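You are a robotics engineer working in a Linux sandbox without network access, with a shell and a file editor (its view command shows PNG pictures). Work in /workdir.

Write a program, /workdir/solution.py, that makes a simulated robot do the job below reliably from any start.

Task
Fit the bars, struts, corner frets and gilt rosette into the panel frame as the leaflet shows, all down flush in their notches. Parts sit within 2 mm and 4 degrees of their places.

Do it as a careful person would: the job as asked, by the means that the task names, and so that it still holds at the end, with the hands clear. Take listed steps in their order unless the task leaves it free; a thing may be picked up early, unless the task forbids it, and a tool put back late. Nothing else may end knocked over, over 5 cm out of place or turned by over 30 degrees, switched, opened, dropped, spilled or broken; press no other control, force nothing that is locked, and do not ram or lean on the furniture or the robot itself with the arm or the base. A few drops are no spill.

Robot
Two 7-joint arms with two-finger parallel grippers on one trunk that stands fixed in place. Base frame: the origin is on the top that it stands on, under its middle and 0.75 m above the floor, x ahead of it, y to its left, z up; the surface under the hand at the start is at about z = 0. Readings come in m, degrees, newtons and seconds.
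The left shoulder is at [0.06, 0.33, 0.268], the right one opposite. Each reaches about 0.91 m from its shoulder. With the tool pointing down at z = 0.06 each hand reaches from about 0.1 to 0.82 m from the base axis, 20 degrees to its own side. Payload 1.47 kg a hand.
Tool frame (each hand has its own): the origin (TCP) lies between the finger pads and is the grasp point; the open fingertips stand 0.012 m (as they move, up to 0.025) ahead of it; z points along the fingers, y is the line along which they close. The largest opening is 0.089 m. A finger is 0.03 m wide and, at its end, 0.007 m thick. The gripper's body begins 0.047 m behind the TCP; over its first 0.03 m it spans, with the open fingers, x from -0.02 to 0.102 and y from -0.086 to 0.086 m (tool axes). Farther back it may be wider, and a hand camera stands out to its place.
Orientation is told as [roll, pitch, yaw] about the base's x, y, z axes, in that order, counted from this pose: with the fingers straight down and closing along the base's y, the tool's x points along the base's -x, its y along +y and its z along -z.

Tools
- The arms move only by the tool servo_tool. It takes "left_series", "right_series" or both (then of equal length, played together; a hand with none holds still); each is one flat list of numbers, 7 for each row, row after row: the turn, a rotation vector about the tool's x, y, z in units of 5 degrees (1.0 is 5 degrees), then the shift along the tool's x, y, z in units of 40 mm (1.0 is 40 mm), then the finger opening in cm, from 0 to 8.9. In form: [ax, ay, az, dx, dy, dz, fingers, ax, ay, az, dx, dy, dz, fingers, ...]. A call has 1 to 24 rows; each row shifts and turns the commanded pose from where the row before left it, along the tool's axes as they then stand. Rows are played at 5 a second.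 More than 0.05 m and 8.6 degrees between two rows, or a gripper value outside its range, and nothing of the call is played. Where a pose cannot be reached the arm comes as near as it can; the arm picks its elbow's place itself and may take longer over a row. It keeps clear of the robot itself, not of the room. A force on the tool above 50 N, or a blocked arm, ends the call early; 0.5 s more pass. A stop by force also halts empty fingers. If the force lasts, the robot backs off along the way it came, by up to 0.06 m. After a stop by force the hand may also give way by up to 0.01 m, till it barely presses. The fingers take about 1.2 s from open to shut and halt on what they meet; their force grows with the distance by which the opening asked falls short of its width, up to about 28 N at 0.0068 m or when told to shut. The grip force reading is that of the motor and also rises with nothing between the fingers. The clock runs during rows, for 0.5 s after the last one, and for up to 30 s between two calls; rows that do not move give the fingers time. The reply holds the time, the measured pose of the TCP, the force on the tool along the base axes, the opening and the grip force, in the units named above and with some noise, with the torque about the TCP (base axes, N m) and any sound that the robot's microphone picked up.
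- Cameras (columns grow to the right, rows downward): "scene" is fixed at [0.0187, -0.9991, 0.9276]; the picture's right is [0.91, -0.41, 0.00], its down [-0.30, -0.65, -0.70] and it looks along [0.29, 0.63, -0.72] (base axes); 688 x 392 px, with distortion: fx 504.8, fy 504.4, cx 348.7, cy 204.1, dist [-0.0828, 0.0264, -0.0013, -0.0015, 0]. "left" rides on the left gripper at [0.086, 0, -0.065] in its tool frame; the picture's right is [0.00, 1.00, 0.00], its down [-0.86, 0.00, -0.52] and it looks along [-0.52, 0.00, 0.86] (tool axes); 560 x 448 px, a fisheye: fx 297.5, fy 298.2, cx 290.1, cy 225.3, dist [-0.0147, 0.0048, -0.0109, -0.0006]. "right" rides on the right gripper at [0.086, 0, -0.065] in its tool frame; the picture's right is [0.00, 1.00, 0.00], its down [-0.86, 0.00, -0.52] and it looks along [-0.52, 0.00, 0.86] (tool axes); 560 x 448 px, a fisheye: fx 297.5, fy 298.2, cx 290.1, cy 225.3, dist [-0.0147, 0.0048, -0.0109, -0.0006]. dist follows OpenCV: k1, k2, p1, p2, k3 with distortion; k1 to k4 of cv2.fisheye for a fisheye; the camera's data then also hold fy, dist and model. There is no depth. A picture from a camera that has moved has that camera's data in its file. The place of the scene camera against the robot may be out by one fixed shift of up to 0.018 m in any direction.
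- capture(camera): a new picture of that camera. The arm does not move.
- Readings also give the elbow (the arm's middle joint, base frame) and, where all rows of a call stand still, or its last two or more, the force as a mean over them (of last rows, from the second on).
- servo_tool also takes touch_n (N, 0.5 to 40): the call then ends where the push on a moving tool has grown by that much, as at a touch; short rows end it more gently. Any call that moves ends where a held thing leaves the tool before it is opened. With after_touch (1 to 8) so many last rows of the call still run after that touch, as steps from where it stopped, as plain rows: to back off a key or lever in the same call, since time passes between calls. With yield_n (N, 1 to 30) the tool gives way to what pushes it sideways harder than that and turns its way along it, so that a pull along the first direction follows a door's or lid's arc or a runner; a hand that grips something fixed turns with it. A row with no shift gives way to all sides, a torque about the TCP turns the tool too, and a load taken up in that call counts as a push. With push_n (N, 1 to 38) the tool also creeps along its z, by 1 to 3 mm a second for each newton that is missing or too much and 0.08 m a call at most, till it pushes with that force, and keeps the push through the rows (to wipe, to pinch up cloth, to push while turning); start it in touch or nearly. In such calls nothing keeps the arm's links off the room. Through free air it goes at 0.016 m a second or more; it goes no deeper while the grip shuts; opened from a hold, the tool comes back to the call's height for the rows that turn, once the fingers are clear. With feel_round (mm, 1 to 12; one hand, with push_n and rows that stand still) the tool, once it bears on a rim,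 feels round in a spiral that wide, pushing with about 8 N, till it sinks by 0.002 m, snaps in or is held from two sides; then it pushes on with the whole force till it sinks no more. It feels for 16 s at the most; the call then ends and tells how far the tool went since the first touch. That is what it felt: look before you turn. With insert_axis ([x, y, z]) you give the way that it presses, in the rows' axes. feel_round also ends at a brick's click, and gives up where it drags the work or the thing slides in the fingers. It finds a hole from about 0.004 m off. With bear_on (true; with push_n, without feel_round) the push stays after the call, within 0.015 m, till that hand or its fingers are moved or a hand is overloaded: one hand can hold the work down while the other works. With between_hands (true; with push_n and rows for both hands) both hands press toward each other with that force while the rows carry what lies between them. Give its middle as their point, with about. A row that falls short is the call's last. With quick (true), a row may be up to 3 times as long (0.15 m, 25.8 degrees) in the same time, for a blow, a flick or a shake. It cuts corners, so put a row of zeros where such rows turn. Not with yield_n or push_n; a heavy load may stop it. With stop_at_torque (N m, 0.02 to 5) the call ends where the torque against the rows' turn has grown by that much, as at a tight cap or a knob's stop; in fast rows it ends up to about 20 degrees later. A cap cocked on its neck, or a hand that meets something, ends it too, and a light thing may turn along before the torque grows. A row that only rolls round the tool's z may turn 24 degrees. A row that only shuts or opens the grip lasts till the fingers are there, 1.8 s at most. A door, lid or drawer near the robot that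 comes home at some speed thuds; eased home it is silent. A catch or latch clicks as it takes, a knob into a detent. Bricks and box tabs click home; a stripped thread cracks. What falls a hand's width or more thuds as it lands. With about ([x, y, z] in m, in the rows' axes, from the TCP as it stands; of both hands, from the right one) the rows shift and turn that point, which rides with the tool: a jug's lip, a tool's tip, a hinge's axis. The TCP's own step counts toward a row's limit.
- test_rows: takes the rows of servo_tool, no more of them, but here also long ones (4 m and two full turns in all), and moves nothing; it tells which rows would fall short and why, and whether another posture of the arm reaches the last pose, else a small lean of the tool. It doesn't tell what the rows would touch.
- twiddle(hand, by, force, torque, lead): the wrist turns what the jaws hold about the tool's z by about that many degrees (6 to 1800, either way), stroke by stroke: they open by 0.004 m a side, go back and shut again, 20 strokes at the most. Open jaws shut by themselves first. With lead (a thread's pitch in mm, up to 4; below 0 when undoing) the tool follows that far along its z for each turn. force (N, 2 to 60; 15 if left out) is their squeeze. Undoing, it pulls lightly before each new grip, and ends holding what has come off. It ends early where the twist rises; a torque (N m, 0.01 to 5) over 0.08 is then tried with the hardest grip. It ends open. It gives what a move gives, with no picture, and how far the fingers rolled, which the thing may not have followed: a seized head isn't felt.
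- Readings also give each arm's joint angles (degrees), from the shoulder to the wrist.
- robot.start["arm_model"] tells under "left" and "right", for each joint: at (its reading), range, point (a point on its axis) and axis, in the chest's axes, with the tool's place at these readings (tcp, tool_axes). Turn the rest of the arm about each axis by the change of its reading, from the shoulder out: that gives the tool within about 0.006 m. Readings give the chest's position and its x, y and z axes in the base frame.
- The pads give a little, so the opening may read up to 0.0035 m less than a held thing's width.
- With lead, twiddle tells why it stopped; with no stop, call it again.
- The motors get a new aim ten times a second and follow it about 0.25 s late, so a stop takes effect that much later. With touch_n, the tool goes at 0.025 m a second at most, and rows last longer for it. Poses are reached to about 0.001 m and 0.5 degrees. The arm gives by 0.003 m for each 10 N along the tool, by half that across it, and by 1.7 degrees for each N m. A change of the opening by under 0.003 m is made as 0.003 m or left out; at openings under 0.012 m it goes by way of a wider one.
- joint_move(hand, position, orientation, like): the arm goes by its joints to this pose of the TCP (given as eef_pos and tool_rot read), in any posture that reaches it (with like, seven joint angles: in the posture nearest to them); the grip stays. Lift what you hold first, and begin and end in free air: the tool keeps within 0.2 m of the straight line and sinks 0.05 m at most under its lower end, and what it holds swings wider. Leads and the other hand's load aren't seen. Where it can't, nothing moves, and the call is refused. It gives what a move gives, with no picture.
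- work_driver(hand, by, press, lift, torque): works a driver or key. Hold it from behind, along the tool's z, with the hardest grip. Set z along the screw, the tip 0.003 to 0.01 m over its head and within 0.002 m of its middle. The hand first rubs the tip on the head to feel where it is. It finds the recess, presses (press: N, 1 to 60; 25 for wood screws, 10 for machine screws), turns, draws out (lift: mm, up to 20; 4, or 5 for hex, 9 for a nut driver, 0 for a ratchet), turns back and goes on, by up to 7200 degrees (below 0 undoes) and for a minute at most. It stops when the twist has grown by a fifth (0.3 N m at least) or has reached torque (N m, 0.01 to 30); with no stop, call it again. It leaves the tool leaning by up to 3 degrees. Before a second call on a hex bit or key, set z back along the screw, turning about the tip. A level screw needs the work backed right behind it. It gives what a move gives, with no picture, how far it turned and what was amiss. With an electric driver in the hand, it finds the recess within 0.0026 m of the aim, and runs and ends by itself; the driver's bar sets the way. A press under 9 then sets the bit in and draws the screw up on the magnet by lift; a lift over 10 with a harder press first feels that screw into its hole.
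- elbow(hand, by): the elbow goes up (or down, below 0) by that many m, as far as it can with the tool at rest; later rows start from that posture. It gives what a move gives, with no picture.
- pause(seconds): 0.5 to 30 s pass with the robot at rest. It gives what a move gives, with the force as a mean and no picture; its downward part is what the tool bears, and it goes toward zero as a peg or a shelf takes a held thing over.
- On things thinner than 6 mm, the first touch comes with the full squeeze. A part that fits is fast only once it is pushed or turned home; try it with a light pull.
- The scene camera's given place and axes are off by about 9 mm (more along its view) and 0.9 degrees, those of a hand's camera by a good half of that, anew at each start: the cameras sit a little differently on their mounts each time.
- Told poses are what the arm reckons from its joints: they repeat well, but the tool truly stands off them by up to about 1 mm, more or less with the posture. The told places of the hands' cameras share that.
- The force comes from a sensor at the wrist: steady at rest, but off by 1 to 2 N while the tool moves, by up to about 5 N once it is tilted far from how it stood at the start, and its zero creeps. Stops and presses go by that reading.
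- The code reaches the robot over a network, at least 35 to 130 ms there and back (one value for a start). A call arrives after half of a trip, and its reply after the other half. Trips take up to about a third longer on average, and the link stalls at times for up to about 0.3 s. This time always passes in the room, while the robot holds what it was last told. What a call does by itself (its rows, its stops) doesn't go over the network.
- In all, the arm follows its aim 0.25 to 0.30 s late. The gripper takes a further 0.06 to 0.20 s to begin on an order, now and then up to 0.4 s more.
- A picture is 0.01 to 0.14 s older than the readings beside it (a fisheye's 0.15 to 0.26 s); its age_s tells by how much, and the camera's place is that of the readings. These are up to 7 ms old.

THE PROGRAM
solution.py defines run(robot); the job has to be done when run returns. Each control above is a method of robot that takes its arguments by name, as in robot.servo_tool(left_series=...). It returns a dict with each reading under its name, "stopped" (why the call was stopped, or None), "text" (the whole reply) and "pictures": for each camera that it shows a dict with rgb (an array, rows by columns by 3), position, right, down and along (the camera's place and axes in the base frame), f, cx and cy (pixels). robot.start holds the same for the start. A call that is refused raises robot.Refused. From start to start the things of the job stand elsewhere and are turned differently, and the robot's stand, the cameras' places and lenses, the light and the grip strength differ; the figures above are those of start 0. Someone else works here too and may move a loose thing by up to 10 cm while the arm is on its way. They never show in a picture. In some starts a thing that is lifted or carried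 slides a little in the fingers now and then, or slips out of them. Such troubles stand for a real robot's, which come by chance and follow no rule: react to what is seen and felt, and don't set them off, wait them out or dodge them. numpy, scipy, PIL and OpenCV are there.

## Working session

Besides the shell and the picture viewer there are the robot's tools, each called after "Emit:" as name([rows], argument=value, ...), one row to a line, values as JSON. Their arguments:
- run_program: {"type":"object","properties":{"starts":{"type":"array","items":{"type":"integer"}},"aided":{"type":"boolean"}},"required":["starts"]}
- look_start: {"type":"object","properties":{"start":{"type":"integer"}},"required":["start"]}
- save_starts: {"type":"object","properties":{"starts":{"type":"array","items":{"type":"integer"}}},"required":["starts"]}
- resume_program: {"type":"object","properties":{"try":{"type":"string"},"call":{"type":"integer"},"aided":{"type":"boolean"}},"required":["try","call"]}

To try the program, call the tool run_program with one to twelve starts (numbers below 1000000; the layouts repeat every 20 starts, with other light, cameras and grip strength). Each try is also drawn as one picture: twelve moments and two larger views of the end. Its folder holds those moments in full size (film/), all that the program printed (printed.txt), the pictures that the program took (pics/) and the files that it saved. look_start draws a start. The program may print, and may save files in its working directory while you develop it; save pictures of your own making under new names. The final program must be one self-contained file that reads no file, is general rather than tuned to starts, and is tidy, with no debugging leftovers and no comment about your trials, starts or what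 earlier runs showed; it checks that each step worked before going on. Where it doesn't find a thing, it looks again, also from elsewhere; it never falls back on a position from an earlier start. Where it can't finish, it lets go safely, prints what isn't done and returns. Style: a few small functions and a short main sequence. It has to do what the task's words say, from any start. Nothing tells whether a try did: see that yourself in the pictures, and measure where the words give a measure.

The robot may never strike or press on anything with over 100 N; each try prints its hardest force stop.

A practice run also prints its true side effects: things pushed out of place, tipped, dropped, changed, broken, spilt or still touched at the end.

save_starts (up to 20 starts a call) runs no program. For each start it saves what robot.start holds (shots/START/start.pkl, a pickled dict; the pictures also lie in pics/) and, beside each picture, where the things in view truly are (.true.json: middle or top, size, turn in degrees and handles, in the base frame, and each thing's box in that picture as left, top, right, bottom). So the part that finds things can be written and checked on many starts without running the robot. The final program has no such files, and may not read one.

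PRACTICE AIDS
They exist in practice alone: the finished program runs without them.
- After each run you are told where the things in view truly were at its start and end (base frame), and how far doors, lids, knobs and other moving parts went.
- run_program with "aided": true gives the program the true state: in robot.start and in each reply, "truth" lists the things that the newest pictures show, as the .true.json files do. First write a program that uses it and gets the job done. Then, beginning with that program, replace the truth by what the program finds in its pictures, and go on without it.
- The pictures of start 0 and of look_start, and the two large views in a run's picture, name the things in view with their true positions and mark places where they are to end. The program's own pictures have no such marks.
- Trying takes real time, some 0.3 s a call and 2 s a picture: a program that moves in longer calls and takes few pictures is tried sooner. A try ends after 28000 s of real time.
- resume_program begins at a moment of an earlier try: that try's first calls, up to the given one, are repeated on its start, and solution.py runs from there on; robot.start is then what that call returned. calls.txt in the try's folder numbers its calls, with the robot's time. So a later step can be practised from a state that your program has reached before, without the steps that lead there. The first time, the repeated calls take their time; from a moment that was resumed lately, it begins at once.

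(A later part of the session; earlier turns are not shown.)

View /workdir/v/t.png

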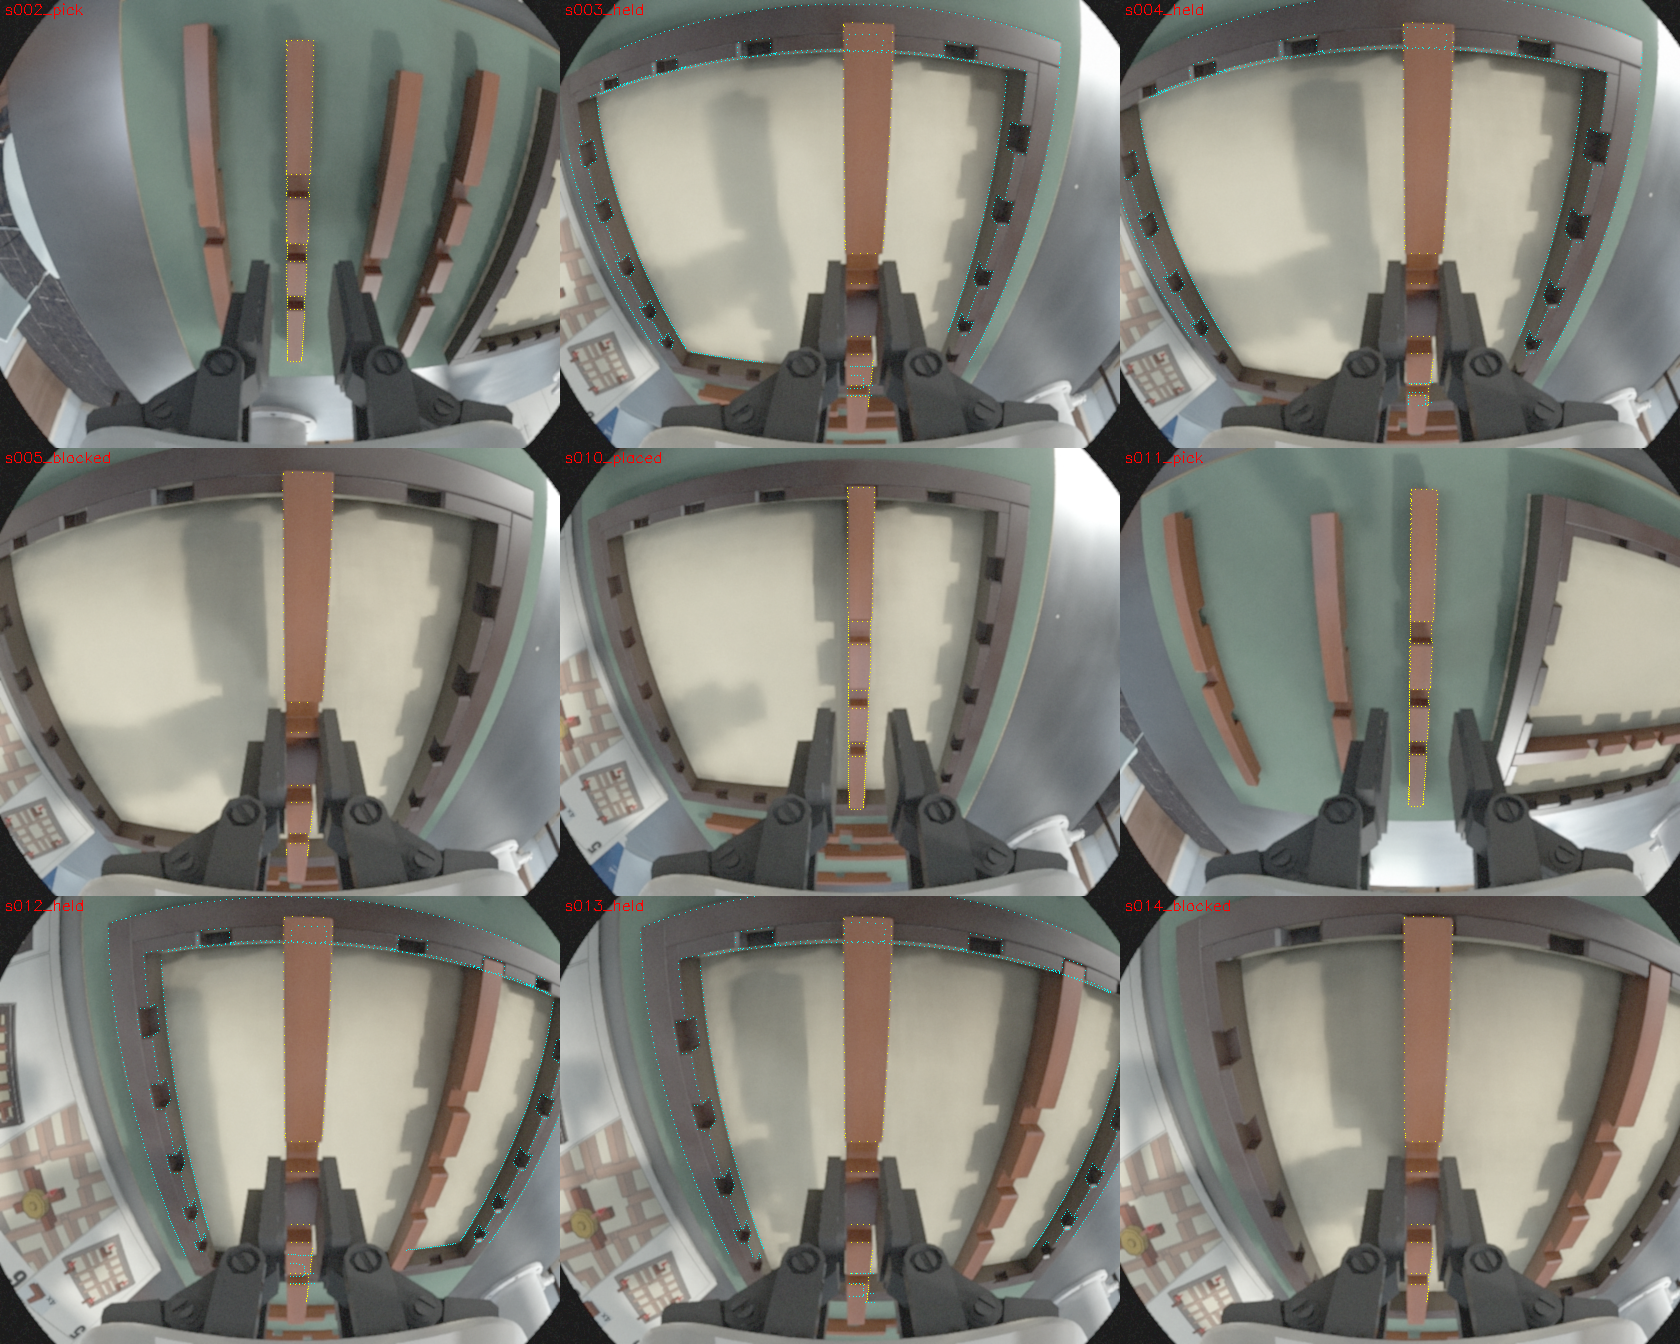

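```bash
cd /workdir; grep -B1 -e '^down' runs/008_start5/log.txt | grep -v -e '^--' | cut -c1-260 | sed "s/{'touch_n': 2.5}//; s/err.*F/F/" | paste - - | cut -c8-250 | head -42; grep survey runs/008_start5/log.txt | sed 's/array//g'
```

```text
 13  [346.9   3.1  62.1] F [ 0.1  0.1 -0.4] [-0.02  0.02  0.  ] 0.012 85.8 stopped in row 5 (left hand): the force on the tool changed by as much as was asked; the commanded pose now lies on th	down 0 height 16.4 [ -0.11  -0.79 -16.4 ]
 8  [346.1   2.   52. ] F [-0.1  0.2 -0.6] [-0.03  0.03 -0.01] 0.012 88.4 stopped in row 5 (left hand): the force on the tool changed by as much as was asked; the commanded pose now lies on the	down 0.8 height 6.3 [ 0.95 -0.04 -6.29]
 8  [345.9   3.5  52.9] F [0.1 0.2 0.2] [ 0.02 -0.01 -0.03] 0.012 91.0 stopped in row 5 (left hand): the force on the tool changed by as much as was asked; the commanded pose now lies on the ro	down -0.8 height 7.2 [-0.55  0.17 -7.2 ]
 8  [346.1   0.8  52.9] F [-0.1  0.2  0.6] [-0.03  0.02  0.02] 0.012 93.6 stopped in row 5 (left hand): the force on the tool changed by as much as was asked; the commanded pose now lies on the	down 1.5 height 7.2 [ 2.15 -0.04 -7.19]
 8  [345.8   3.1  56.7] F [-0.4 -1.9 -1.2] [-0.22  0.02  0.04] 0.012 95.8 stopped in row 3 (left hand): the force on the tool changed by as much as was asked; the commanded pose now lies on the	down -1.5 height 11.0 [ -0.13   0.28 -11.  ]
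 13  [429.7   4.2  55.9] F [-0.7  0.1 -0.1] [ 0.   -0.02 -0.02] 0.012 115.4 stopped in row 10 (left hand): the force on the tool changed by as much as was asked; the commanded pose now lies on 	down 0 height 7.2 [-0.32  0.08 -7.24]
 8  [430.2   3.1  57. ] F [ 0.2  0.3 -0.6] [-0.05  0.02  0.  ] 0.012 117.8 stopped in row 4 (left hand): the force on the tool changed by as much as was asked; the commanded pose now lies on the r	down 0.8 height 8.3 [ 0.77 -0.42 -8.35]
 8  [429.7   5.2  56. ] F [-0.7  0.4 -0.7] [-0.02 -0.04  0.06] 0.012 120.3 stopped in row 5 (left hand): the force on the tool changed by as much as was asked; the commanded pose now lies on th	down -0.8 height 7.3 [-1.32  0.08 -7.33]
 8  [430.2   2.6  58.7] F [-0.3  0.4 -0.4] [-0.09  0.02 -0.03] 0.012 122.6 stopped in row 3 (left hand): the force on the tool changed by as much as was asked; the commanded pose now lies on th	down 1.5 height 10.0 [  1.25  -0.42 -10.05]
 8  [429.4   5.1  55.3] F [-0.2  0.5 -0.2] [-0.05  0.   -0.05] 0.012 125.1 stopped in row 5 (left hand): the force on the tool changed by as much as was asked; the commanded pose now lies on th	down -1.5 height 6.6 [-1.22  0.38 -6.63]
 13  [403.   65.6  60.1] F [-0.2  0.3  0. ] [-0.01 -0.01  0.01] 0.012 143.9 stopped in row 6 (left hand): the force on the tool changed by as much as was asked; the commanded pose now lies on the 	down 0 height 14.2 [  0.37   0.63 -14.21]
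 8  [403.3  65.9  59.5] F [-0.2  0.5 -0.4] [-0.03 -0.04  0.01] 0.012 145.8 stopped in row 2 (left hand): the force on the tool changed by as much as was asked; the commanded pose now lies on th	down 0.8 height 13.6 [  0.67   0.33 -13.61]
 8  [402.8  66.9  56.2] F [ 1.   0.  -0.6] [-0.03 -0.02  0.03] 0.012 148.2 stopped in row 4 (left hand): the force on the tool changed by as much as was asked; the commanded pose now lies on th	down -0.8 height 10.3 [  0.15  -0.67 -10.31]
 8  [403.7  66.4  53.2] F [-0.2  0.  -0.6] [ 0.   -0.02  0.  ] 0.012 150.5 stopped in row 4 (left hand): the force on the tool changed by as much as was asked; the commanded pose now lies on th	down 1.5 height 7.3 [ 1.03 -0.16 -7.31]
 8  [401.1  65.7  55.6] F [-0.5  0.3  0. ] [-0.04  0.04  0.  ] 0.012 152.8 stopped in row 3 (left hand): the force on the tool changed by as much as was asked; the commanded pose now lies on th	down -1.5 height 9.7 [-1.55  0.54 -9.73]
 13  [402.3 -17.6  47.1] F [-0.4  0.1 -0.5] [-0.01 -0.07  0.01] 0.012 171.8 stopped in row 13 (left hand): the force on the tool changed by as much as was asked; the commanded pose now lies on the	down 0 height -0.7 [ 0.25 -0.15  0.74]
 13  [387.8 -52.8  45.2] F [-0.1  0.2 -0.1] [-0.03 -0.02  0.01] 0.012 257.7 stopped in row 13 (right hand): the force on the tool changed by as much as was asked; the commanded pose now lies on	down 0 height -0.8 [-0.04 -0.13  0.78]
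 13  [456.   25.   51.9] F [ 0.1 -0.5  0.4] [-0.05  0.05 -0.02] 0.012 278.0 stopped in row 10 (right hand): the force on the tool changed by as much as was asked; the commanded pose now lies on	down 0 height 6.8 [-0.18  0.39 -6.85]
 8  [456.3  26.5  56.9] F [-2.7  0.1  0.5] [-0.04  0.04  0.01] 0.012 280.1 stopped in row 2 (right hand): the force on the tool changed by as much as was asked; the commanded pose now lies on t	down 0.8 height 11.8 [  0.17  -1.1  -11.85]
 8  [456.7  24.8  52.2] F [-0.6  1.   0.4] [-0.05 -0.01  0.03] 0.012 282.6 stopped in row 5 (right hand): the force on the tool changed by as much as was asked; the commanded pose now lies on t	down -0.8 height 7.1 [ 0.53  0.59 -7.14]
 8  [457.4  25.   52.5] F [-0.4 -0.4  0.6] [-0.08  0.01 -0.03] 0.012 285.1 stopped in row 4 (right hand): the force on the tool changed by as much as was asked; the commanded pose now lies on t	down 1.5 height 7.4 [ 1.23  0.4  -7.43]
 8  [455.   25.6  52.6] F [ 0.1  0.4 -0.2] [-0.08  0.01  0.  ] 0.012 287.6 stopped in row 5 (right hand): the force on the tool changed by as much as was asked; the commanded pose now lies on t	down -1.5 height 7.5 [-1.17 -0.21 -7.55]
 13  [387.5 104.8  65.9] F [0.2 0.1 0.7] [-0.06  0.03  0.  ] 0.012 306.7 stopped in row 4 (right hand): the force on the tool changed by as much as was asked; the commanded pose now lies on the	down 0 height 17.7 [  0.48  -0.36 -17.73]
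 8  [388.6 105.1  61.8] F [ 0.7 -0.9 -0.1] [-0.06  0.03 -0.02] 0.012 308.9 stopped in row 3 (right hand): the force on the tool changed by as much as was asked; the commanded pose now lies on t	down 0.8 height 13.6 [  0.76   0.75 -13.64]
 8  [387.5 103.5  59.7] F [0.3 0.3 0.2] [-0.03  0.04  0.01] 0.012 311.1 stopped in row 3 (right hand): the force on the tool changed by as much as was asked; the commanded pose now lies on the 	down -0.8 height 11.5 [ -0.84  -0.34 -11.54]
 8  [387.9 106.   59.1] F [0.1 0.2 0.3] [-0.07  0.03  0.  ] 0.012 313.3 stopped in row 3 (right hand): the force on the tool changed by as much as was asked; the commanded pose now lies on the 	down 1.5 height 10.9 [  1.66   0.07 -10.93]
 8  [388.1 102.8  52. ] F [0.9 0.3 0.6] [-0.1   0.07 -0.01] 0.012 316.3 stopped in row 7 (right hand): the force on the tool changed by as much as was asked; the commanded pose now lies on the 	down -1.5 height 3.8 [-1.55  0.28 -3.84]
 13  [309.4  25.   45.2] F [ 0.  -0.3  0.5] [0.01 0.06 0.  ] 0.012 337.1 stopped in row 13 (right hand): the force on the tool changed by as much as was asked; the commanded pose now lies on th	down 0 height -0.2 [0.16 0.27 0.22]
 9  [285.5 104.2  60.5] F [ 0.2 -0.4  0.1] [-0.06  0.05 -0.02] 0.012 358.0 stopped in row 9 (right hand): the force on the tool changed by as much as was asked; the commanded pose now lies on the row	down 0 height 7.5 [ 0.07 -0.24 -7.53]
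 9  [308.7 -77.6  60.3] F [ 0.6 -0.4  0.4] [0.02 0.02 0.01] 0.012 378.4 stopped in row 9 (right hand): the force on the tool changed by as much as was asked; the commanded pose now lies on the 	down 0 height 6.8 [-0.31 -0.33 -6.77]
 9  [467.  -76.4  60.6] F [ 0.   0.2 -0.1] [-0.04  0.    0.  ] 0.012 397.1 stopped in row 9 (right hand): the force on the tool changed by as much as was asked; the commanded pose now lies on the 	down 0 height 7.4 [ 0.39  0.21 -7.45]
survey [('notched bar', ([397.77, 308.61,  20.61]), ([ 0., -0.,  1.])), ('bridging bar', ([407.9 , 358.78,  20.67]), ([-0., -0.,  1.])), ('bridging bar', ([388.3 , 258.6 ,  20.31]), ([-0.,  0.,  1.])), ('notched bar', ([398.37, 208.5 ,  20.18]), ([ 0., -0.,  1.]))]
   shot 1 survey
survey [('strut', ([ 492.7 , -154.61,   21.24]), ([0., 0., 1.])), ('strut', ([ 460.5 , -340.51,   21.08]), ([0., 0., 1.])), ('corner fret', ([ 403.1 , -229.96,   21.07]), ([0., 0., 1.])), ('strut', ([ 465.12, -280.49,   21.18]), ([0., 0., 1.])), ('strut', ([ 492.99, -254.57,   21.19]), ([-0.,  0.,  1.])), ('corner fret', ([ 317.16, -168.87,   20.97]), ([0., 0., 1.])), ('corner fret', ([ 379.34, -324.02,   20.99]), ([0., 0., 1.]))]
   shot 33 survey
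```

```bash
cd /workdir; ls; ls src runs; wc -l src/*; cat src/a_geom.py
```

```text
cal13.pkl
dev.py
dump.py
explib.py
lib.py
mk.sh
pics
runs
shots
show.py
solution.py
src
start0
t1.py
t10.py
t11.py
t12.py
t13.py
t2.py
t3.py
t4.py
t5.py
t6.py
t7.py
t8.py
t9.py
tile.py
v
vis0.py
runs:
002_start19
003_start1
004_start13
005_start0
005_start12
005_start14
005_start18
005_start19
005_start2
005_start3
005_start7
005_start8
006_start4
007_start4
008_start5

src:
a_geom.py
b_view.py
c_find.py
d_hand.py
e_plan.py
exp1.py
exp2.py
f_job.py
z_debug.txt
  195 src/a_geom.py
  181 src/b_view.py
  136 src/c_find.py
  100 src/d_hand.py
   75 src/e_plan.py
   43 src/exp1.py
   31 src/exp2.py
  145 src/f_job.py
   15 src/z_debug.txt
  921 total
"""Fit bars, struts, corner frets and rosette into the lattice panel frame.

The hand cameras are calibrated on the frame. Parts are found by their outlines and measured by
their edges, then picked up, let into their notches by feel and checked, in the leaflet's order.
Poses are 4 x 4 matrices, lengths are metres; only the drawings of the parts are in millimetres.
"""
import itertools
from collections import namedtuple

import cv2
import numpy as np
from numpy.linalg import inv, norm
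from scipy.spatial.transform import Rotation

DEBUG = False
MM, DEG = 0.001, np.pi / 180
UP = np.array([0.0, 0.0, 1.0])
DOWN = np.diag([-1.0, 1.0, -1.0, 1.0])


class Setback(Exception):
    """A step did not work out; the caller looks again and tries anew."""


# ---------------------------------------------------------------- poses

def pose(place=(0, 0, 0), turn=(0, 0, 0)):
    """The pose at a place with a rotation vector; a stack of either gives a stack of poses."""
    T = np.zeros(np.broadcast_shapes(np.shape(place), np.shape(turn))[:-1] + (4, 4))
    T[..., :3, :3], T[..., :3, 3], T[..., 3, 3] = Rotation.from_rotvec(turn).as_matrix(), place, 1
    return T


def spin(degrees):
    return pose(turn=UP * degrees * DEG)


def rotvec(T):
    return Rotation.from_matrix(T[..., :3, :3]).as_rotvec()


def apply(T, points):
    """Points moved by a pose, or by each pose of a stack."""
    return points @ np.swapaxes(T[..., :3, :3], -1, -2) + T[..., None, :3, 3]


def nudge(T, step):
    """T shifted by step[:3] and turned about its own origin by step[3:], both in base axes."""
    T = T.copy()
    T[:3, :3] = Rotation.from_rotvec(step[3:]).as_matrix() @ T[:3, :3]
    T[:3, 3] += step[:3]
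    return T


def raised(T, height):
    return pose(UP * height) @ T


def gap_between(A, B):
    """Distance and angle between two poses."""
    return norm(A[:3, 3] - B[:3, 3]), norm(rotvec(inv(A) @ B))


def shortest_turn(a, b):
    """Rotation vector that lays unit vector a onto unit vector b."""
    axis = np.cross(a, b)
    return axis / (norm(axis) + 1e-12) * np.arctan2(norm(axis), a @ b)


def wrapped(angle):
    return (angle + np.pi) % (2 * np.pi) - np.pi


# ---------------------------------------------------------------- shapes

def as_boxes(rows):
    """Rows (x0, x1, y0, y1, z0, z1) in mm as an array [box, low or high, axis]."""
    return np.array(rows, float).reshape(-1, 3, 2).transpose(0, 2, 1) * MM


def distance(boxes, points):
    """Signed distance of points from a union of boxes."""
    best = np.full(points.shape[:-1], np.inf)
    for low, high in boxes:
        out = np.maximum(low - points, points - high)
        best = np.minimum(best, norm(np.maximum(out, 0), axis=-1) + np.minimum(out.max(-1), 0))
    return best


def lattice(*axes):
    return np.stack(np.meshgrid(*axes, indexing="ij"), -1).reshape(-1, len(axes)).astype(float)


def spread(low, high, step):
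    count = max(1, round((high - low) / step))
    return low + (np.arange(count) + 0.5) / count * (high - low)


def convex_edges(boxes, step):
    """Samples of the outer edges of a union of boxes: [sample, (point, along, outward), axis]."""
    found = []
    for low, high in boxes:
        for a in range(3):
            along = np.eye(3)[a]
            quadrants = lattice(*[[0] if k == a else [-1, 1] for k in range(3)])
            points = lattice(*[spread(low[k] + MM, high[k] - MM, step) if k == a else [low[k], high[k]]
                               for k in range(3)])
            filled = distance(boxes, points[:, None] + 1e-5 * quadrants) < 0
            found += [(p, along, -quadrants[f][0]) for p, f in zip(points, filled) if f.sum() == 1]
    return np.array(found)


def skin(boxes, step):
    """Samples of the surface of a union of boxes, and their outward normals times their areas."""
    points, normals = [], []
    for (low, high), a, sign in itertools.product(boxes, range(3), (-1, 1)):
        face = lattice(*[[(low, high)[sign > 0][k]] if k == a else spread(low[k], high[k], step) for k in range(3)])
        outward, area = sign * np.eye(3)[a], np.prod(np.delete(high - low, a)) / len(face)
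        face = face[distance(boxes, face + 1e-5 * outward) > 0]
        points, normals = points + list(face), normals + [outward * area] * len(face)
    return np.array(points), np.array(normals)


def rail(upper, lower):
    """A stick 12 wide and 18 high along x, from the spans of its upper and its lower half."""
    return [(a, b, -6, 6, 0, 9) for a, b in upper] + [(a, b, -6, 6, -9, 0) for a, b in lower]


def notched(end, notches, width=12.8):
    marks = [-end] + [at + side * width / 2 for at in notches for side in (-1, 1)] + [end]
    return list(zip(marks[::2], marks[1::2]))


def quarters(rows, count):
    """The boxes together with their copies turned by quarter turns about z."""
    if count == 0:
        return []
    return rows + quarters([(-y1, -y0, x0, x1, z0, z1) for x0, x1, y0, y1, z0, z1 in rows], count - 1)


Handle = namedtuple("Handle", "x y turn cost width top", defaults=(12, 9))
Part = namedtuple("Part", "shape T")


class Shape:
    """A thing made of boxes, with its origin at the middle height of the finished lattice."""

    def __init__(self, name, rows, rounded=(), handles=(), places=(), symmetry=1, overturns=()):
        self.name = name
        self.boxes = as_boxes(list(rows) + list(rounded))
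        edges = convex_edges(as_boxes(rows), 2.5 * MM)
        self.edges = edges[distance(as_boxes(rounded), edges[:, 0]) > 2 * MM]
        self.skin, self.normals = skin(self.boxes, 7 * MM)
        self.handles = handles
        self.places = [spin(turn) @ pose((x * MM, y * MM, 0)) for x, y, turn in places]
        self.overturns = [pose(turn=np.array(turn) * DEG) for turn in [(0, 0, 0), *overturns]]
        self.twins = [spin(360 / symmetry * k) for k in range(symmetry)]


def frame_shapes():
    """The frame, and the same with only the bold line where its walls meet the paper."""
    side = [(116, 128.2, -128.2, 128.2, -13, 9), (110, 116, -116, 116, -13, 0)]
    side += [(110, 116, a, b, 0, 9) for a, b in notched(116, (-79, -42, 0, 42, 79), 13.2)]
    whole, bold = [Shape("frame", quarters(side, 4)) for _ in range(2)]
    whole.edges = whole.edges[whole.edges[:, 0, 2] > -7 * MM]
    foot = np.array([((0.11, y, -0.009), (0, 1, 0), (-1, 0, 1)) for y in spread(-0.107, 0.107, 2 * MM)])
    bold.edges = np.concatenate([foot @ spin(90 * k)[:3, :3].T for k in range(4)])
    whole.edges = np.concatenate([whole.edges, bold.edges])
    return whole, bold


FRAME, PAPER = frame_shapes()
FRAME_HEIGHT = 0.025
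GROUND = as_boxes([(-900, 900, -900, 900, -90, -25), (-165, 165, -390, 390, -25, -13), (-129, 129, -129, 129, -13, -9)])

ROLLS = [(90, 0, 0), (180, 0, 0), (270, 0, 0)]
BAR_HANDLES = [Handle(s, 0, 0, cost) for s, cost in ((21, 0), (-21, 0), (62, 4), (-62, 4), (92, 9), (-92, 9))]
NOTCHED = Shape("notched bar", rail(notched(114.8, (-42, 0, 42)), [(-109.5, 109.5)]),
                handles=BAR_HANDLES, places=[(0, 42, 90), (0, 42, 270)], symmetry=2, overturns=ROLLS)
BRIDGING = Shape("bridging bar", rail(notched(114.8, [0]), notched(109.5, (-42, 42))),
                 handles=[Handle(15, 0, 0, 0), Handle(-15, 0, 0, 0)] + BAR_HANDLES[2:],
                 places=[(0, 42, 0), (0, 42, 180)], symmetry=2, overturns=ROLLS)
STRUT = Shape("strut", rail([(-35.8, 35.8)], [(-30.5, 30.5)]),
              handles=[Handle(s, 0, 0, abs(s) / 8) for s in (0, -11, 11, -26, 26)],
              places=[(79, 0, turn) for turn in (0, 90, 180, 270)], symmetry=2, overturns=ROLLS)
FRET = Shape("corner fret", rail([(-6, 35.8)], [(-6, 30.5)]) + [(-6, 6, 6, 35.8, 0, 9), (-6, 6, 6, 30.5, -9, 0)],
             handles=[h for s in (23.5, 27) for h in (Handle(s, 0, 0, s / 8 - 3), Handle(0, s, 90, s / 8 - 3))],
             places=[(79, 79, turn) for turn in (0, 90, 180, 270)], overturns=[(127.28, 127.28, 0)])
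ROSETTE = Shape("rosette", quarters(rail([(6, 41)], [(6, 35.5)]), 4) + rail([(-6, 6)], [(-6, 6)]),
                rounded=quarters([(10, 17, -10, 10, 9, 20)], 4) + [(-10, 10, -10, 10, 9, 22)],
                handles=[Handle(0, 0, turn, 0, 37, 19.5) for turn in (0, 45, 90, 135)]
                + [Handle(35 * x, 35 * y, 90 * y, 5) for x, y in ((1, 0), (0, 1), (-1, 0), (0, -1))],
                places=[(0, 0, 0)], symmetry=4)
ORDER = [NOTCHED, BRIDGING, STRUT, FRET, ROSETTE]
BARS = ORDER[:2]
```

```bash
cd /workdir; cat src/b_view.py src/c_find.py
```

```text
# ---------------------------------------------------------------- pictures

def sample(image, pixels):
    """The image's values at an array of pixels; zero outside it."""
    count = pixels.size // 2
    rows = np.resize(pixels.astype(np.float32), (count // 1000 + 1, 1000, 2))
    values = cv2.remap(image, rows, None, cv2.INTER_LINEAR).reshape(-1, *image.shape[2:])
    return values[:count].reshape(pixels.shape[:-1] + image.shape[2:])


def hidden(boxes, T, eye, points):
    """Which points a thing at pose T hides from the eye."""
    start = apply(inv(T), eye[None])
    ray = (apply(inv(T), points) - start)[:, None] + 1e-12
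    enter, leave = (boxes[:, 0] - start) / ray, (boxes[:, 1] - start) / ray
    near, far = np.minimum(enter, leave).max(-1), np.maximum(enter, leave).min(-1)
    return ((near < far) & (near < 1) & (far > 0)).any(-1)


def fingertip(opening):
    """How far the fingertips stand ahead of the TCP."""
    return np.interp(opening, np.array([0, 12, 30, 45, 65, 89]) * MM, [24.3, 25, 24.8, 23.4, 20, 12.3]) * MM


def gripper_outline(opening):
    """Boxes in the tool frame that cover what the hand camera sees of its own gripper."""
    inner, tip = opening / 2 / MM - 0.8, fingertip(opening) / MM
    rows = [(-16, 16, inner, inner + 9, -30, tip + 1), (-16, 16, inner, inner + 14, -30, tip - 15),
            (-17, 18, inner, inner + 21, -60, tip - 39), (-17, 18, inner, 80, -60, tip - 50)]
    rows += [(x0, x1, -y1, -y0, z0, z1) for x0, x1, y0, y1, z0, z1 in rows]
    return as_boxes(rows + [(-30, 30, -70, 70, -60, -41)])


class View:
    """One picture of a hand camera, with the pose T that the camera truly had."""

    def __init__(self, picture, tool, opening, mount):
        self.lens, self.tool, self.opening = picture, tool, opening
        self.image = 16 * np.sqrt(picture["rgb"].astype(np.float32) + 3)
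        axes = Rotation.from_matrix(np.array([picture[k] for k in ("right", "down", "along")]).T)
        self.told = pose(picture["position"], axes.as_rotvec())
        self.mount(mount)

    def mount(self, offset):
        """Take on the camera's offset from its told pose, and mask the gripper and the lens rim."""
        self.T = self.told @ pose(offset[:3], offset[3:])
        self.clear = np.zeros(self.image.shape[:2], np.float32)
        cv2.circle(self.clear, (round(self.lens["cx"]), round(self.lens["cy"])), round(self.lens["f"] * 0.98), 1, -1)
        self.clear[self.outline(gripper_outline(self.opening), self.tool)] = 0

    def pixel(self, points):
        lens = self.lens
        q = (points - self.T[:3, 3]) @ self.T[:3, :3]
        radius = np.hypot(q[..., 0], q[..., 1]) + 1e-12
        angle = np.minimum(np.arctan2(radius, q[..., 2]), 1.3)
        scale = angle * np.polyval([*lens["dist"][::-1], 1], angle ** 2) / radius
        return np.stack([lens["f"] * scale * q[..., 0] + lens["cx"], lens["fy"] * scale * q[..., 1] + lens["cy"]], -1)

    def outline(self, boxes, T):
        """The pixels that boxes at pose T cover."""
        mask = np.zeros(self.image.shape[:2], np.uint8)
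        for low, high in boxes:
            long = np.argmax(high - low)
            cuts = np.linspace(low[long], high[long], 2 + int((high - low)[long] / 0.02))
            for piece in zip(cuts, cuts[1:]):
                corners = lattice(*[piece if k == long else (low[k], high[k]) for k in range(3)])
                hull = cv2.convexHull((self.pixel(apply(T, corners)) * 16).astype(np.int32))
                cv2.fillConvexPoly(mask, hull, 1, shift=4)
        return mask > 0

    def flat(self, image, corner, size, step):
        """The picture as a map [x, y] of the level plane through corner."""
        cells = lattice(np.arange(size[0]), np.arange(size[1]), [0]).reshape(*size, 3)
        return sample(image, self.pixel(corner + cells * step))


# ---------------------------------------------------------------- fitting edges

def measure(view, shape, T, reach, others=()):
    """Seek the shape's visible edges within reach pixels of where pose T puts them.

    Gives the edge points, the pixels that each moves across its edge per metre of shift,
    the offsets found in pixels, and how distinct each find is (0 to 1).
    """
    points = apply(T, shape.edges[:, 0])
    along, outward = shape.edges[:, 1] @ T[:3, :3].T, shape.edges[:, 2] @ T[:3, :3].T
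    seen = np.nonzero(sample(view.clear, view.pixel(points)) > 0.99)[0]
    for other, at in [(shape, T), *others]:
        seen = seen[~hidden(other.boxes, at, view.T[:3, 3], points[seen] + 0.2 * MM * outward[seen])]
    if not len(seen):
        return np.zeros((0, 3)), np.zeros((0, 3)), np.zeros(0), np.zeros(0)
    points, pixels = points[seen], view.pixel(points[seen])
    slope = np.stack([(view.pixel(points + 1e-5 * axis) - pixels) / 1e-5 for axis in np.eye(3)], -1)
    tangent = np.einsum("nij,nj->ni", slope, along[seen])
    tangent /= norm(tangent, axis=1, keepdims=True)
    normal = tangent[:, ::-1] * [1, -1]
    steps = np.arange(-reach - 1.5, reach + 1.6, 0.5)
    strip = normal[:, None, None] * steps[:, None, None] + tangent[:, None, None] * np.arange(-2, 3)[:, None]
    profile = sample(view.image, pixels[:, None, None] + strip).mean(2)
    change = norm(profile[:, 4:] - profile[:, :-4], axis=-1)
    before, here, after, steps = change[:, :-2], change[:, 1:-1], change[:, 2:], steps[3:-3]
    merit = (here >= before) * (here > after) * np.sqrt(here) * np.exp(-0.7 * (steps / reach) ** 2)
    best = np.arange(len(merit)), merit.argmax(1)
    before, here, after = before[best], here[best], after[best]
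    offset = steps[best[1]] + 0.25 * np.clip((before - after) / np.minimum(before - 2 * here + after, -1e-6), -1, 1)
    weight = (merit[best] > 0) * here ** 2 / (here ** 2 + 15 ** 2)
    return points, np.einsum("ni,nij->nj", normal, slope), offset, weight


def levers(points, slope, centre):
    """Pixels of edge movement per shift and per turn about centre."""
    return np.c_[slope, np.cross(points - centre, slope)]


def robust_step(A, offset, weight, so_far, sigma, reach):
    """Least squares that sheds outliers and keeps so_far + step within about sigma of zero."""
    step, stiffness = np.zeros(A.shape[1]), 1 / np.square(sigma)
    for slack in (1.0, 0.7, 0.5, 0.33, 0.33):
        w = 0.3 * weight / (1 + ((offset - A @ step) / (slack * reach)) ** 2) ** 2
        step = np.linalg.solve(A.T @ (A * w[:, None]) + np.diag(stiffness), A.T @ (w * offset) - stiffness * so_far)
    return step


def fit(views, shape, T, sigma, reaches, others=(), axes=np.eye(3)):
    """Refine pose T on the edges in the views; sigma is its freedom along and about the axes."""
    basis, total, start = np.kron(np.eye(2), axes), np.zeros(6), T
    for reach in reaches:
        points, slope, offset, weight = map(np.concatenate, zip(*[measure(v, shape, T, reach, others) for v in views]))
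        total += robust_step(levers(points, slope, T[:3, 3]) @ basis, offset, weight, total, sigma, reach)
        T = nudge(start, basis @ total)
    return T


def support(views, shape, T, others=()):
    """The share of the visible edges that the pictures show where pose T puts them, and their number."""
    _, _, offset, weight = map(np.concatenate, zip(*[measure(v, shape, T, 2.5, others) for v in views]))
    return np.sum(weight * np.exp(-0.5 * offset ** 2)) / max(len(weight), 1), len(weight)


def fit_mount(views, shape, frame, mount, reaches):
    """Refine the camera's offset and the frame's pose together; each view may stray a little."""
    sigma = [0.008] * 3 + [0.01] * 3 + [0.02, 0.02, 3e-4, 1e-4, 1e-4, 0.1] + ([4e-4] * 3 + [1e-3] * 3) * len(views)
    total, start = np.r_[mount, np.zeros(len(sigma) - 6)], frame
    for reach in reaches:
        blocks = []
        for k, view in enumerate(views, 2):
            view.mount(total[:6])
            view.T = nudge(view.T, total[6 * k:6 * k + 6])
            points, slope, offset, weight = measure(view, shape, frame, reach)
            A = np.zeros((len(points), len(total)))
            A[:, 6 * k:6 * k + 6] = by_camera = -levers(points, slope, view.T[:3, 3])
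            A[:, :6] = by_camera @ np.kron(np.eye(2), view.T[:3, :3])
            A[:, 6:12] = levers(points, slope, frame[:3, 3])
            blocks.append((A, offset, weight))
        total += robust_step(*map(np.concatenate, zip(*blocks)), total, sigma, reach)
        frame = nudge(start, total[6:12])
    return frame, total[:6]


def spot_frame(view):
    """Rough pose of the frame, a pale square in a dark rim, or None."""
    step, size = 3 * MM, (261, 261)
    corner = np.r_[view.T[:2, 3] - 0.39, 0.02]
    shade = 2 * np.log(view.flat(view.image.mean(2), corner, size, step) + 1)
    clear = view.flat(view.clear, corner, size, step)
    cells = lattice(np.arange(-60, 61), np.arange(-60, 61), [0]) * step
    best = 0.55, None
    for turn in range(-45, 45, 3):
        sides = []
        for side in range(4):
            x, y = apply(spin(-turn - 90 * side), cells).T[:2].reshape(2, 121, 121)
            bands = [((abs(x - at) < 0.007) & (abs(y) < 0.1)).astype(np.float32) for at in (0.095, 0.119)]
            pale, dark = [cv2.filter2D(shade * clear, -1, b) / (cv2.filter2D(clear, -1, b) + 3) for b in bands]
            sides.append(pale - dark)
        contrast = np.min(sides, 0)
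        cell = np.unravel_index(contrast.argmax(), size)
        if contrast[cell] > best[0]:
            best = contrast[cell], pose([*(corner[:2] + np.array(cell) * step), FRAME_HEIGHT]) @ spin(turn)
    return best[1]


# ---------------------------------------------------------------- finding parts

STATS = []
RANDOM = np.random.default_rng(0)


def paper_colour(view, frame):
    cells = lattice(spread(-0.08, 0.08, 0.01), spread(-0.08, 0.08, 0.01), [-0.009])
    return np.median(sample(view.image, view.pixel(apply(frame, cells))), 0)


def woodiness(view, paper, known):
    """Per pixel: 1 for red wood or gold, -1 for anything else, 0 where unsure or already explained."""
    red, green, blue = 2 * np.log(cv2.GaussianBlur(view.image, (0, 0), 0.8) / paper).transpose(2, 0, 1)
    redder = (red - green) / np.interp(green, [-2.5, -1, 0], [0.4, 0.2, 0.08]) - 1
    golden = np.min([green - blue - 0.4, red - green + 0.1, green + 1.3], 0) / 0.3
    wood = np.interp(np.maximum(redder, golden), [-1, 0, 0.4], [-1, 0, 1])
    for part in known:
        taken = cv2.dilate(view.outline(part.shape.boxes, part.T).astype(np.uint8), np.ones((3, 3))) > 0
        wood[taken & ((wood < 0) if part.shape is FRAME else (wood > 0))] = 0
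    return (wood * view.clear).astype(np.float32)


def cover(views, maps, shape, poses):
    """For each pose, the maps summed over the area that the shape would show."""
    points, total = apply(poses, shape.skin), 0
    for view, wood in zip(views, maps):
        rays = apply(inv(poses), view.T[None, :3, 3])[:, 0] - shape.skin.mean(0)
        facing = np.maximum(rays / norm(rays, axis=1, keepdims=True) @ shape.normals.T, 0)
        total = total + (facing * sample(wood, view.pixel(points))).sum(1)
    return total * (points[..., 2].min(1) > -4 * MM)


def ground(frame, points):
    """Height of the table, board or paper under points."""
    offset = np.abs((points - frame[:3, 3]) @ frame[:3, :2])
    return 0.012 * (offset < (0.165, 0.39)).all(-1) + 0.004 * (offset < 0.11).all(-1)


def climb(views, maps, shape, spot, frame, flat):
    """Poses of the shape through a spot that cover the most wood, by random climbing; the best first."""
    count, middle = 400 if flat else 900, shape.skin.mean(0)
    turns = UP * RANDOM.uniform(-np.pi, np.pi, (count, 1)) if flat else Rotation.random(count, RANDOM).as_rotvec()
    poses = pose(spot, turns) @ pose(-shape.skin[RANDOM.integers(len(shape.skin), size=count)])
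    if flat:
        poses[:, 2, 3] = ground(frame, apply(poses, middle[None])[:, 0]) + 9 * MM
    spans = shape.skin.var(0)
    freedom = np.r_[(spans / 0.006 ** 2) ** 0.25, 1 / np.sqrt(spans.sum() - spans)] * ([1, 1, 0, 0, 0, 1] if flat else 1)
    scores = cover(views, maps, shape, poses)
    for size in np.geomspace(5 * MM, 0.8 * MM, 30 if flat else 70):
        best = np.argsort(-scores)[:max(int(count * (size / (10 * MM)) ** 2), 16)]
        poses, scores = poses[best], scores[best]
        steps = RANDOM.uniform(-1, 1, (len(poses), 6)) ** 5 * 4 * size * freedom
        trials = poses @ pose(middle + steps[:, :3], steps[:, 3:]) @ pose(-middle)
        gains = cover(views, maps, shape, trials) - scores
        poses[gains > 0], scores = trials[gains > 0], scores + np.maximum(gains, 0)
    return poses[np.argsort(-scores)]


def distinct(shape, poses, count):
    """The first few poses that differ clearly from each other."""
    kept = []
    for T in poses:
        if all(distance(shape.boxes, apply(inv(other) @ T, shape.skin)).max() > 4 * MM for other in kept):
            kept.append(T)
    return kept[:count]


def levelled(T):
    """The pose with its nearest axis turned exactly upright."""
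    axis = T[:3, np.abs(T[2, :3]).argmax()]
    return nudge(T, np.r_[0, 0, 0, shortest_turn(axis * np.sign(axis[2]), UP)])


def refined(views, part, others, flat):
    """The part fitted to its edges; a flat one only slides and turns about the vertical."""
    others, T = [o for o in others if norm(o.T[:3, 3] - part.T[:3, 3]) < 0.25], part.T
    sigma = np.r_[[2 * MM] * 3, [6 * DEG] * 3] * ([1, 1, 0.1, 1e-3, 1e-3, 1] if flat else 1)
    for reaches in ((5, 4, 3), (3, 2)):
        T = fit(views, part.shape, T, sigma, reaches, others)
    return Part(part.shape, T), *support(views, part.shape, T, others)


def at_rest(part, others, frame):
    """Whether a part can lie so: on the table in front of the leaflet, on the board or on things there."""
    points = apply(part.T, part.shape.skin)
    middle = points.mean(0)
    if any(np.mean(distance(shape.boxes, apply(inv(T), points)) < MM) > 0.5 for shape, T in others):
        return False
    return points[:, 2].min() < (0.037 if ground(frame, middle) else 0.004) and middle[0] < frame[0, 3] + 0.2


def identify(views, maps, spot, shapes, known, frame):
    """The part that best explains the wood at a spot, or None. Flat and upright is the likeliest."""
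    best, shown = (0, None, 0), [np.abs(m) for m in maps]
    for flat in (True, False):
        guesses = [Part(shape, T) for shape in shapes
                   for T in distinct(shape, climb(views, maps, shape, spot, frame, flat), 2)]
        areas = np.array([cover(views, maps, shape, T[None])[0] for shape, T in guesses])
        guesses = [guess for guess, area in zip(guesses, areas) if area > 0.8 * areas.max()]
        if flat:
            guesses += [Part(other, T) for shape, T in guesses if shape in BARS for other in BARS if other is not shape]
        else:
            guesses = [Part(shape, T @ over) for shape, T in guesses for over in shape.overturns]
        for guess in guesses:
            part, edges, count = refined(views, guess, known, flat)
            wood, whole = [cover(views, m, part.shape, part.T[None])[0] for m in (maps, shown)]
            merit = ((edges - 0.3) * count + wood / 60e-6) * (1 if flat else 0.85) * (1 if part.T[2, 2] > 0.7 else 0.93)
            if DEBUG: print('   ', flat, part.shape.name, part.T[:3, 3] * 1e3, part.T[2, :3], round(wood * 1e6), round(wood / (whole + 1e-9), 2), round(edges, 2), count, round(merit))
            if wood > (1.2 - edges) * whole and edges > 0.42 and merit > best[0] and at_rest(part, known, frame):
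                best = merit, part, edges
        if best[2] > 0.55 and best[1].T[2, 3] > 0.018:
            break
    if best[1]: STATS.append((best[1].shape.name, round(float(best[2]), 2)))
    return best[1]


def find_parts(views, paper, frame, shapes, known, middle, reach):
    """The parts of these shapes that the views show within reach of middle, apart from the known ones."""
    cells = lattice(*[spread(m - reach, m + reach, 5 * MM) for m in middle[:2]], [0.01, 0.02, 0.03, 0.04])
    pixels = [v.pixel(cells[None]) for v in views]
    seen = sum(sample(v.clear, p)[0] for v, p in zip(views, pixels))
    found, open_cells = [], (seen > 1.5) & (cells[:, 0] < frame[0, 3] + 0.195)
    for _ in range(25):
        maps = [woodiness(v, paper, known + found) for v in views]
        votes = sum(sample(cv2.GaussianBlur(m, (0, 0), 2), p)[0] for m, p in zip(maps, pixels)) / (seen + 0.5)
        cell = (votes * open_cells).argmax()
        if votes[cell] < 0.45 or not open_cells[cell]:
            break
        if DEBUG: print('spot', cells[cell] * 1e3, votes[cell], seen[cell])
        part = identify(views, maps, cells[cell], shapes, known + found, frame)
        found += [part] if part else []
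        open_cells &= norm((cells - cells[cell])[:, :2], axis=1) > (0.005 if part else 0.025)
    return found
```

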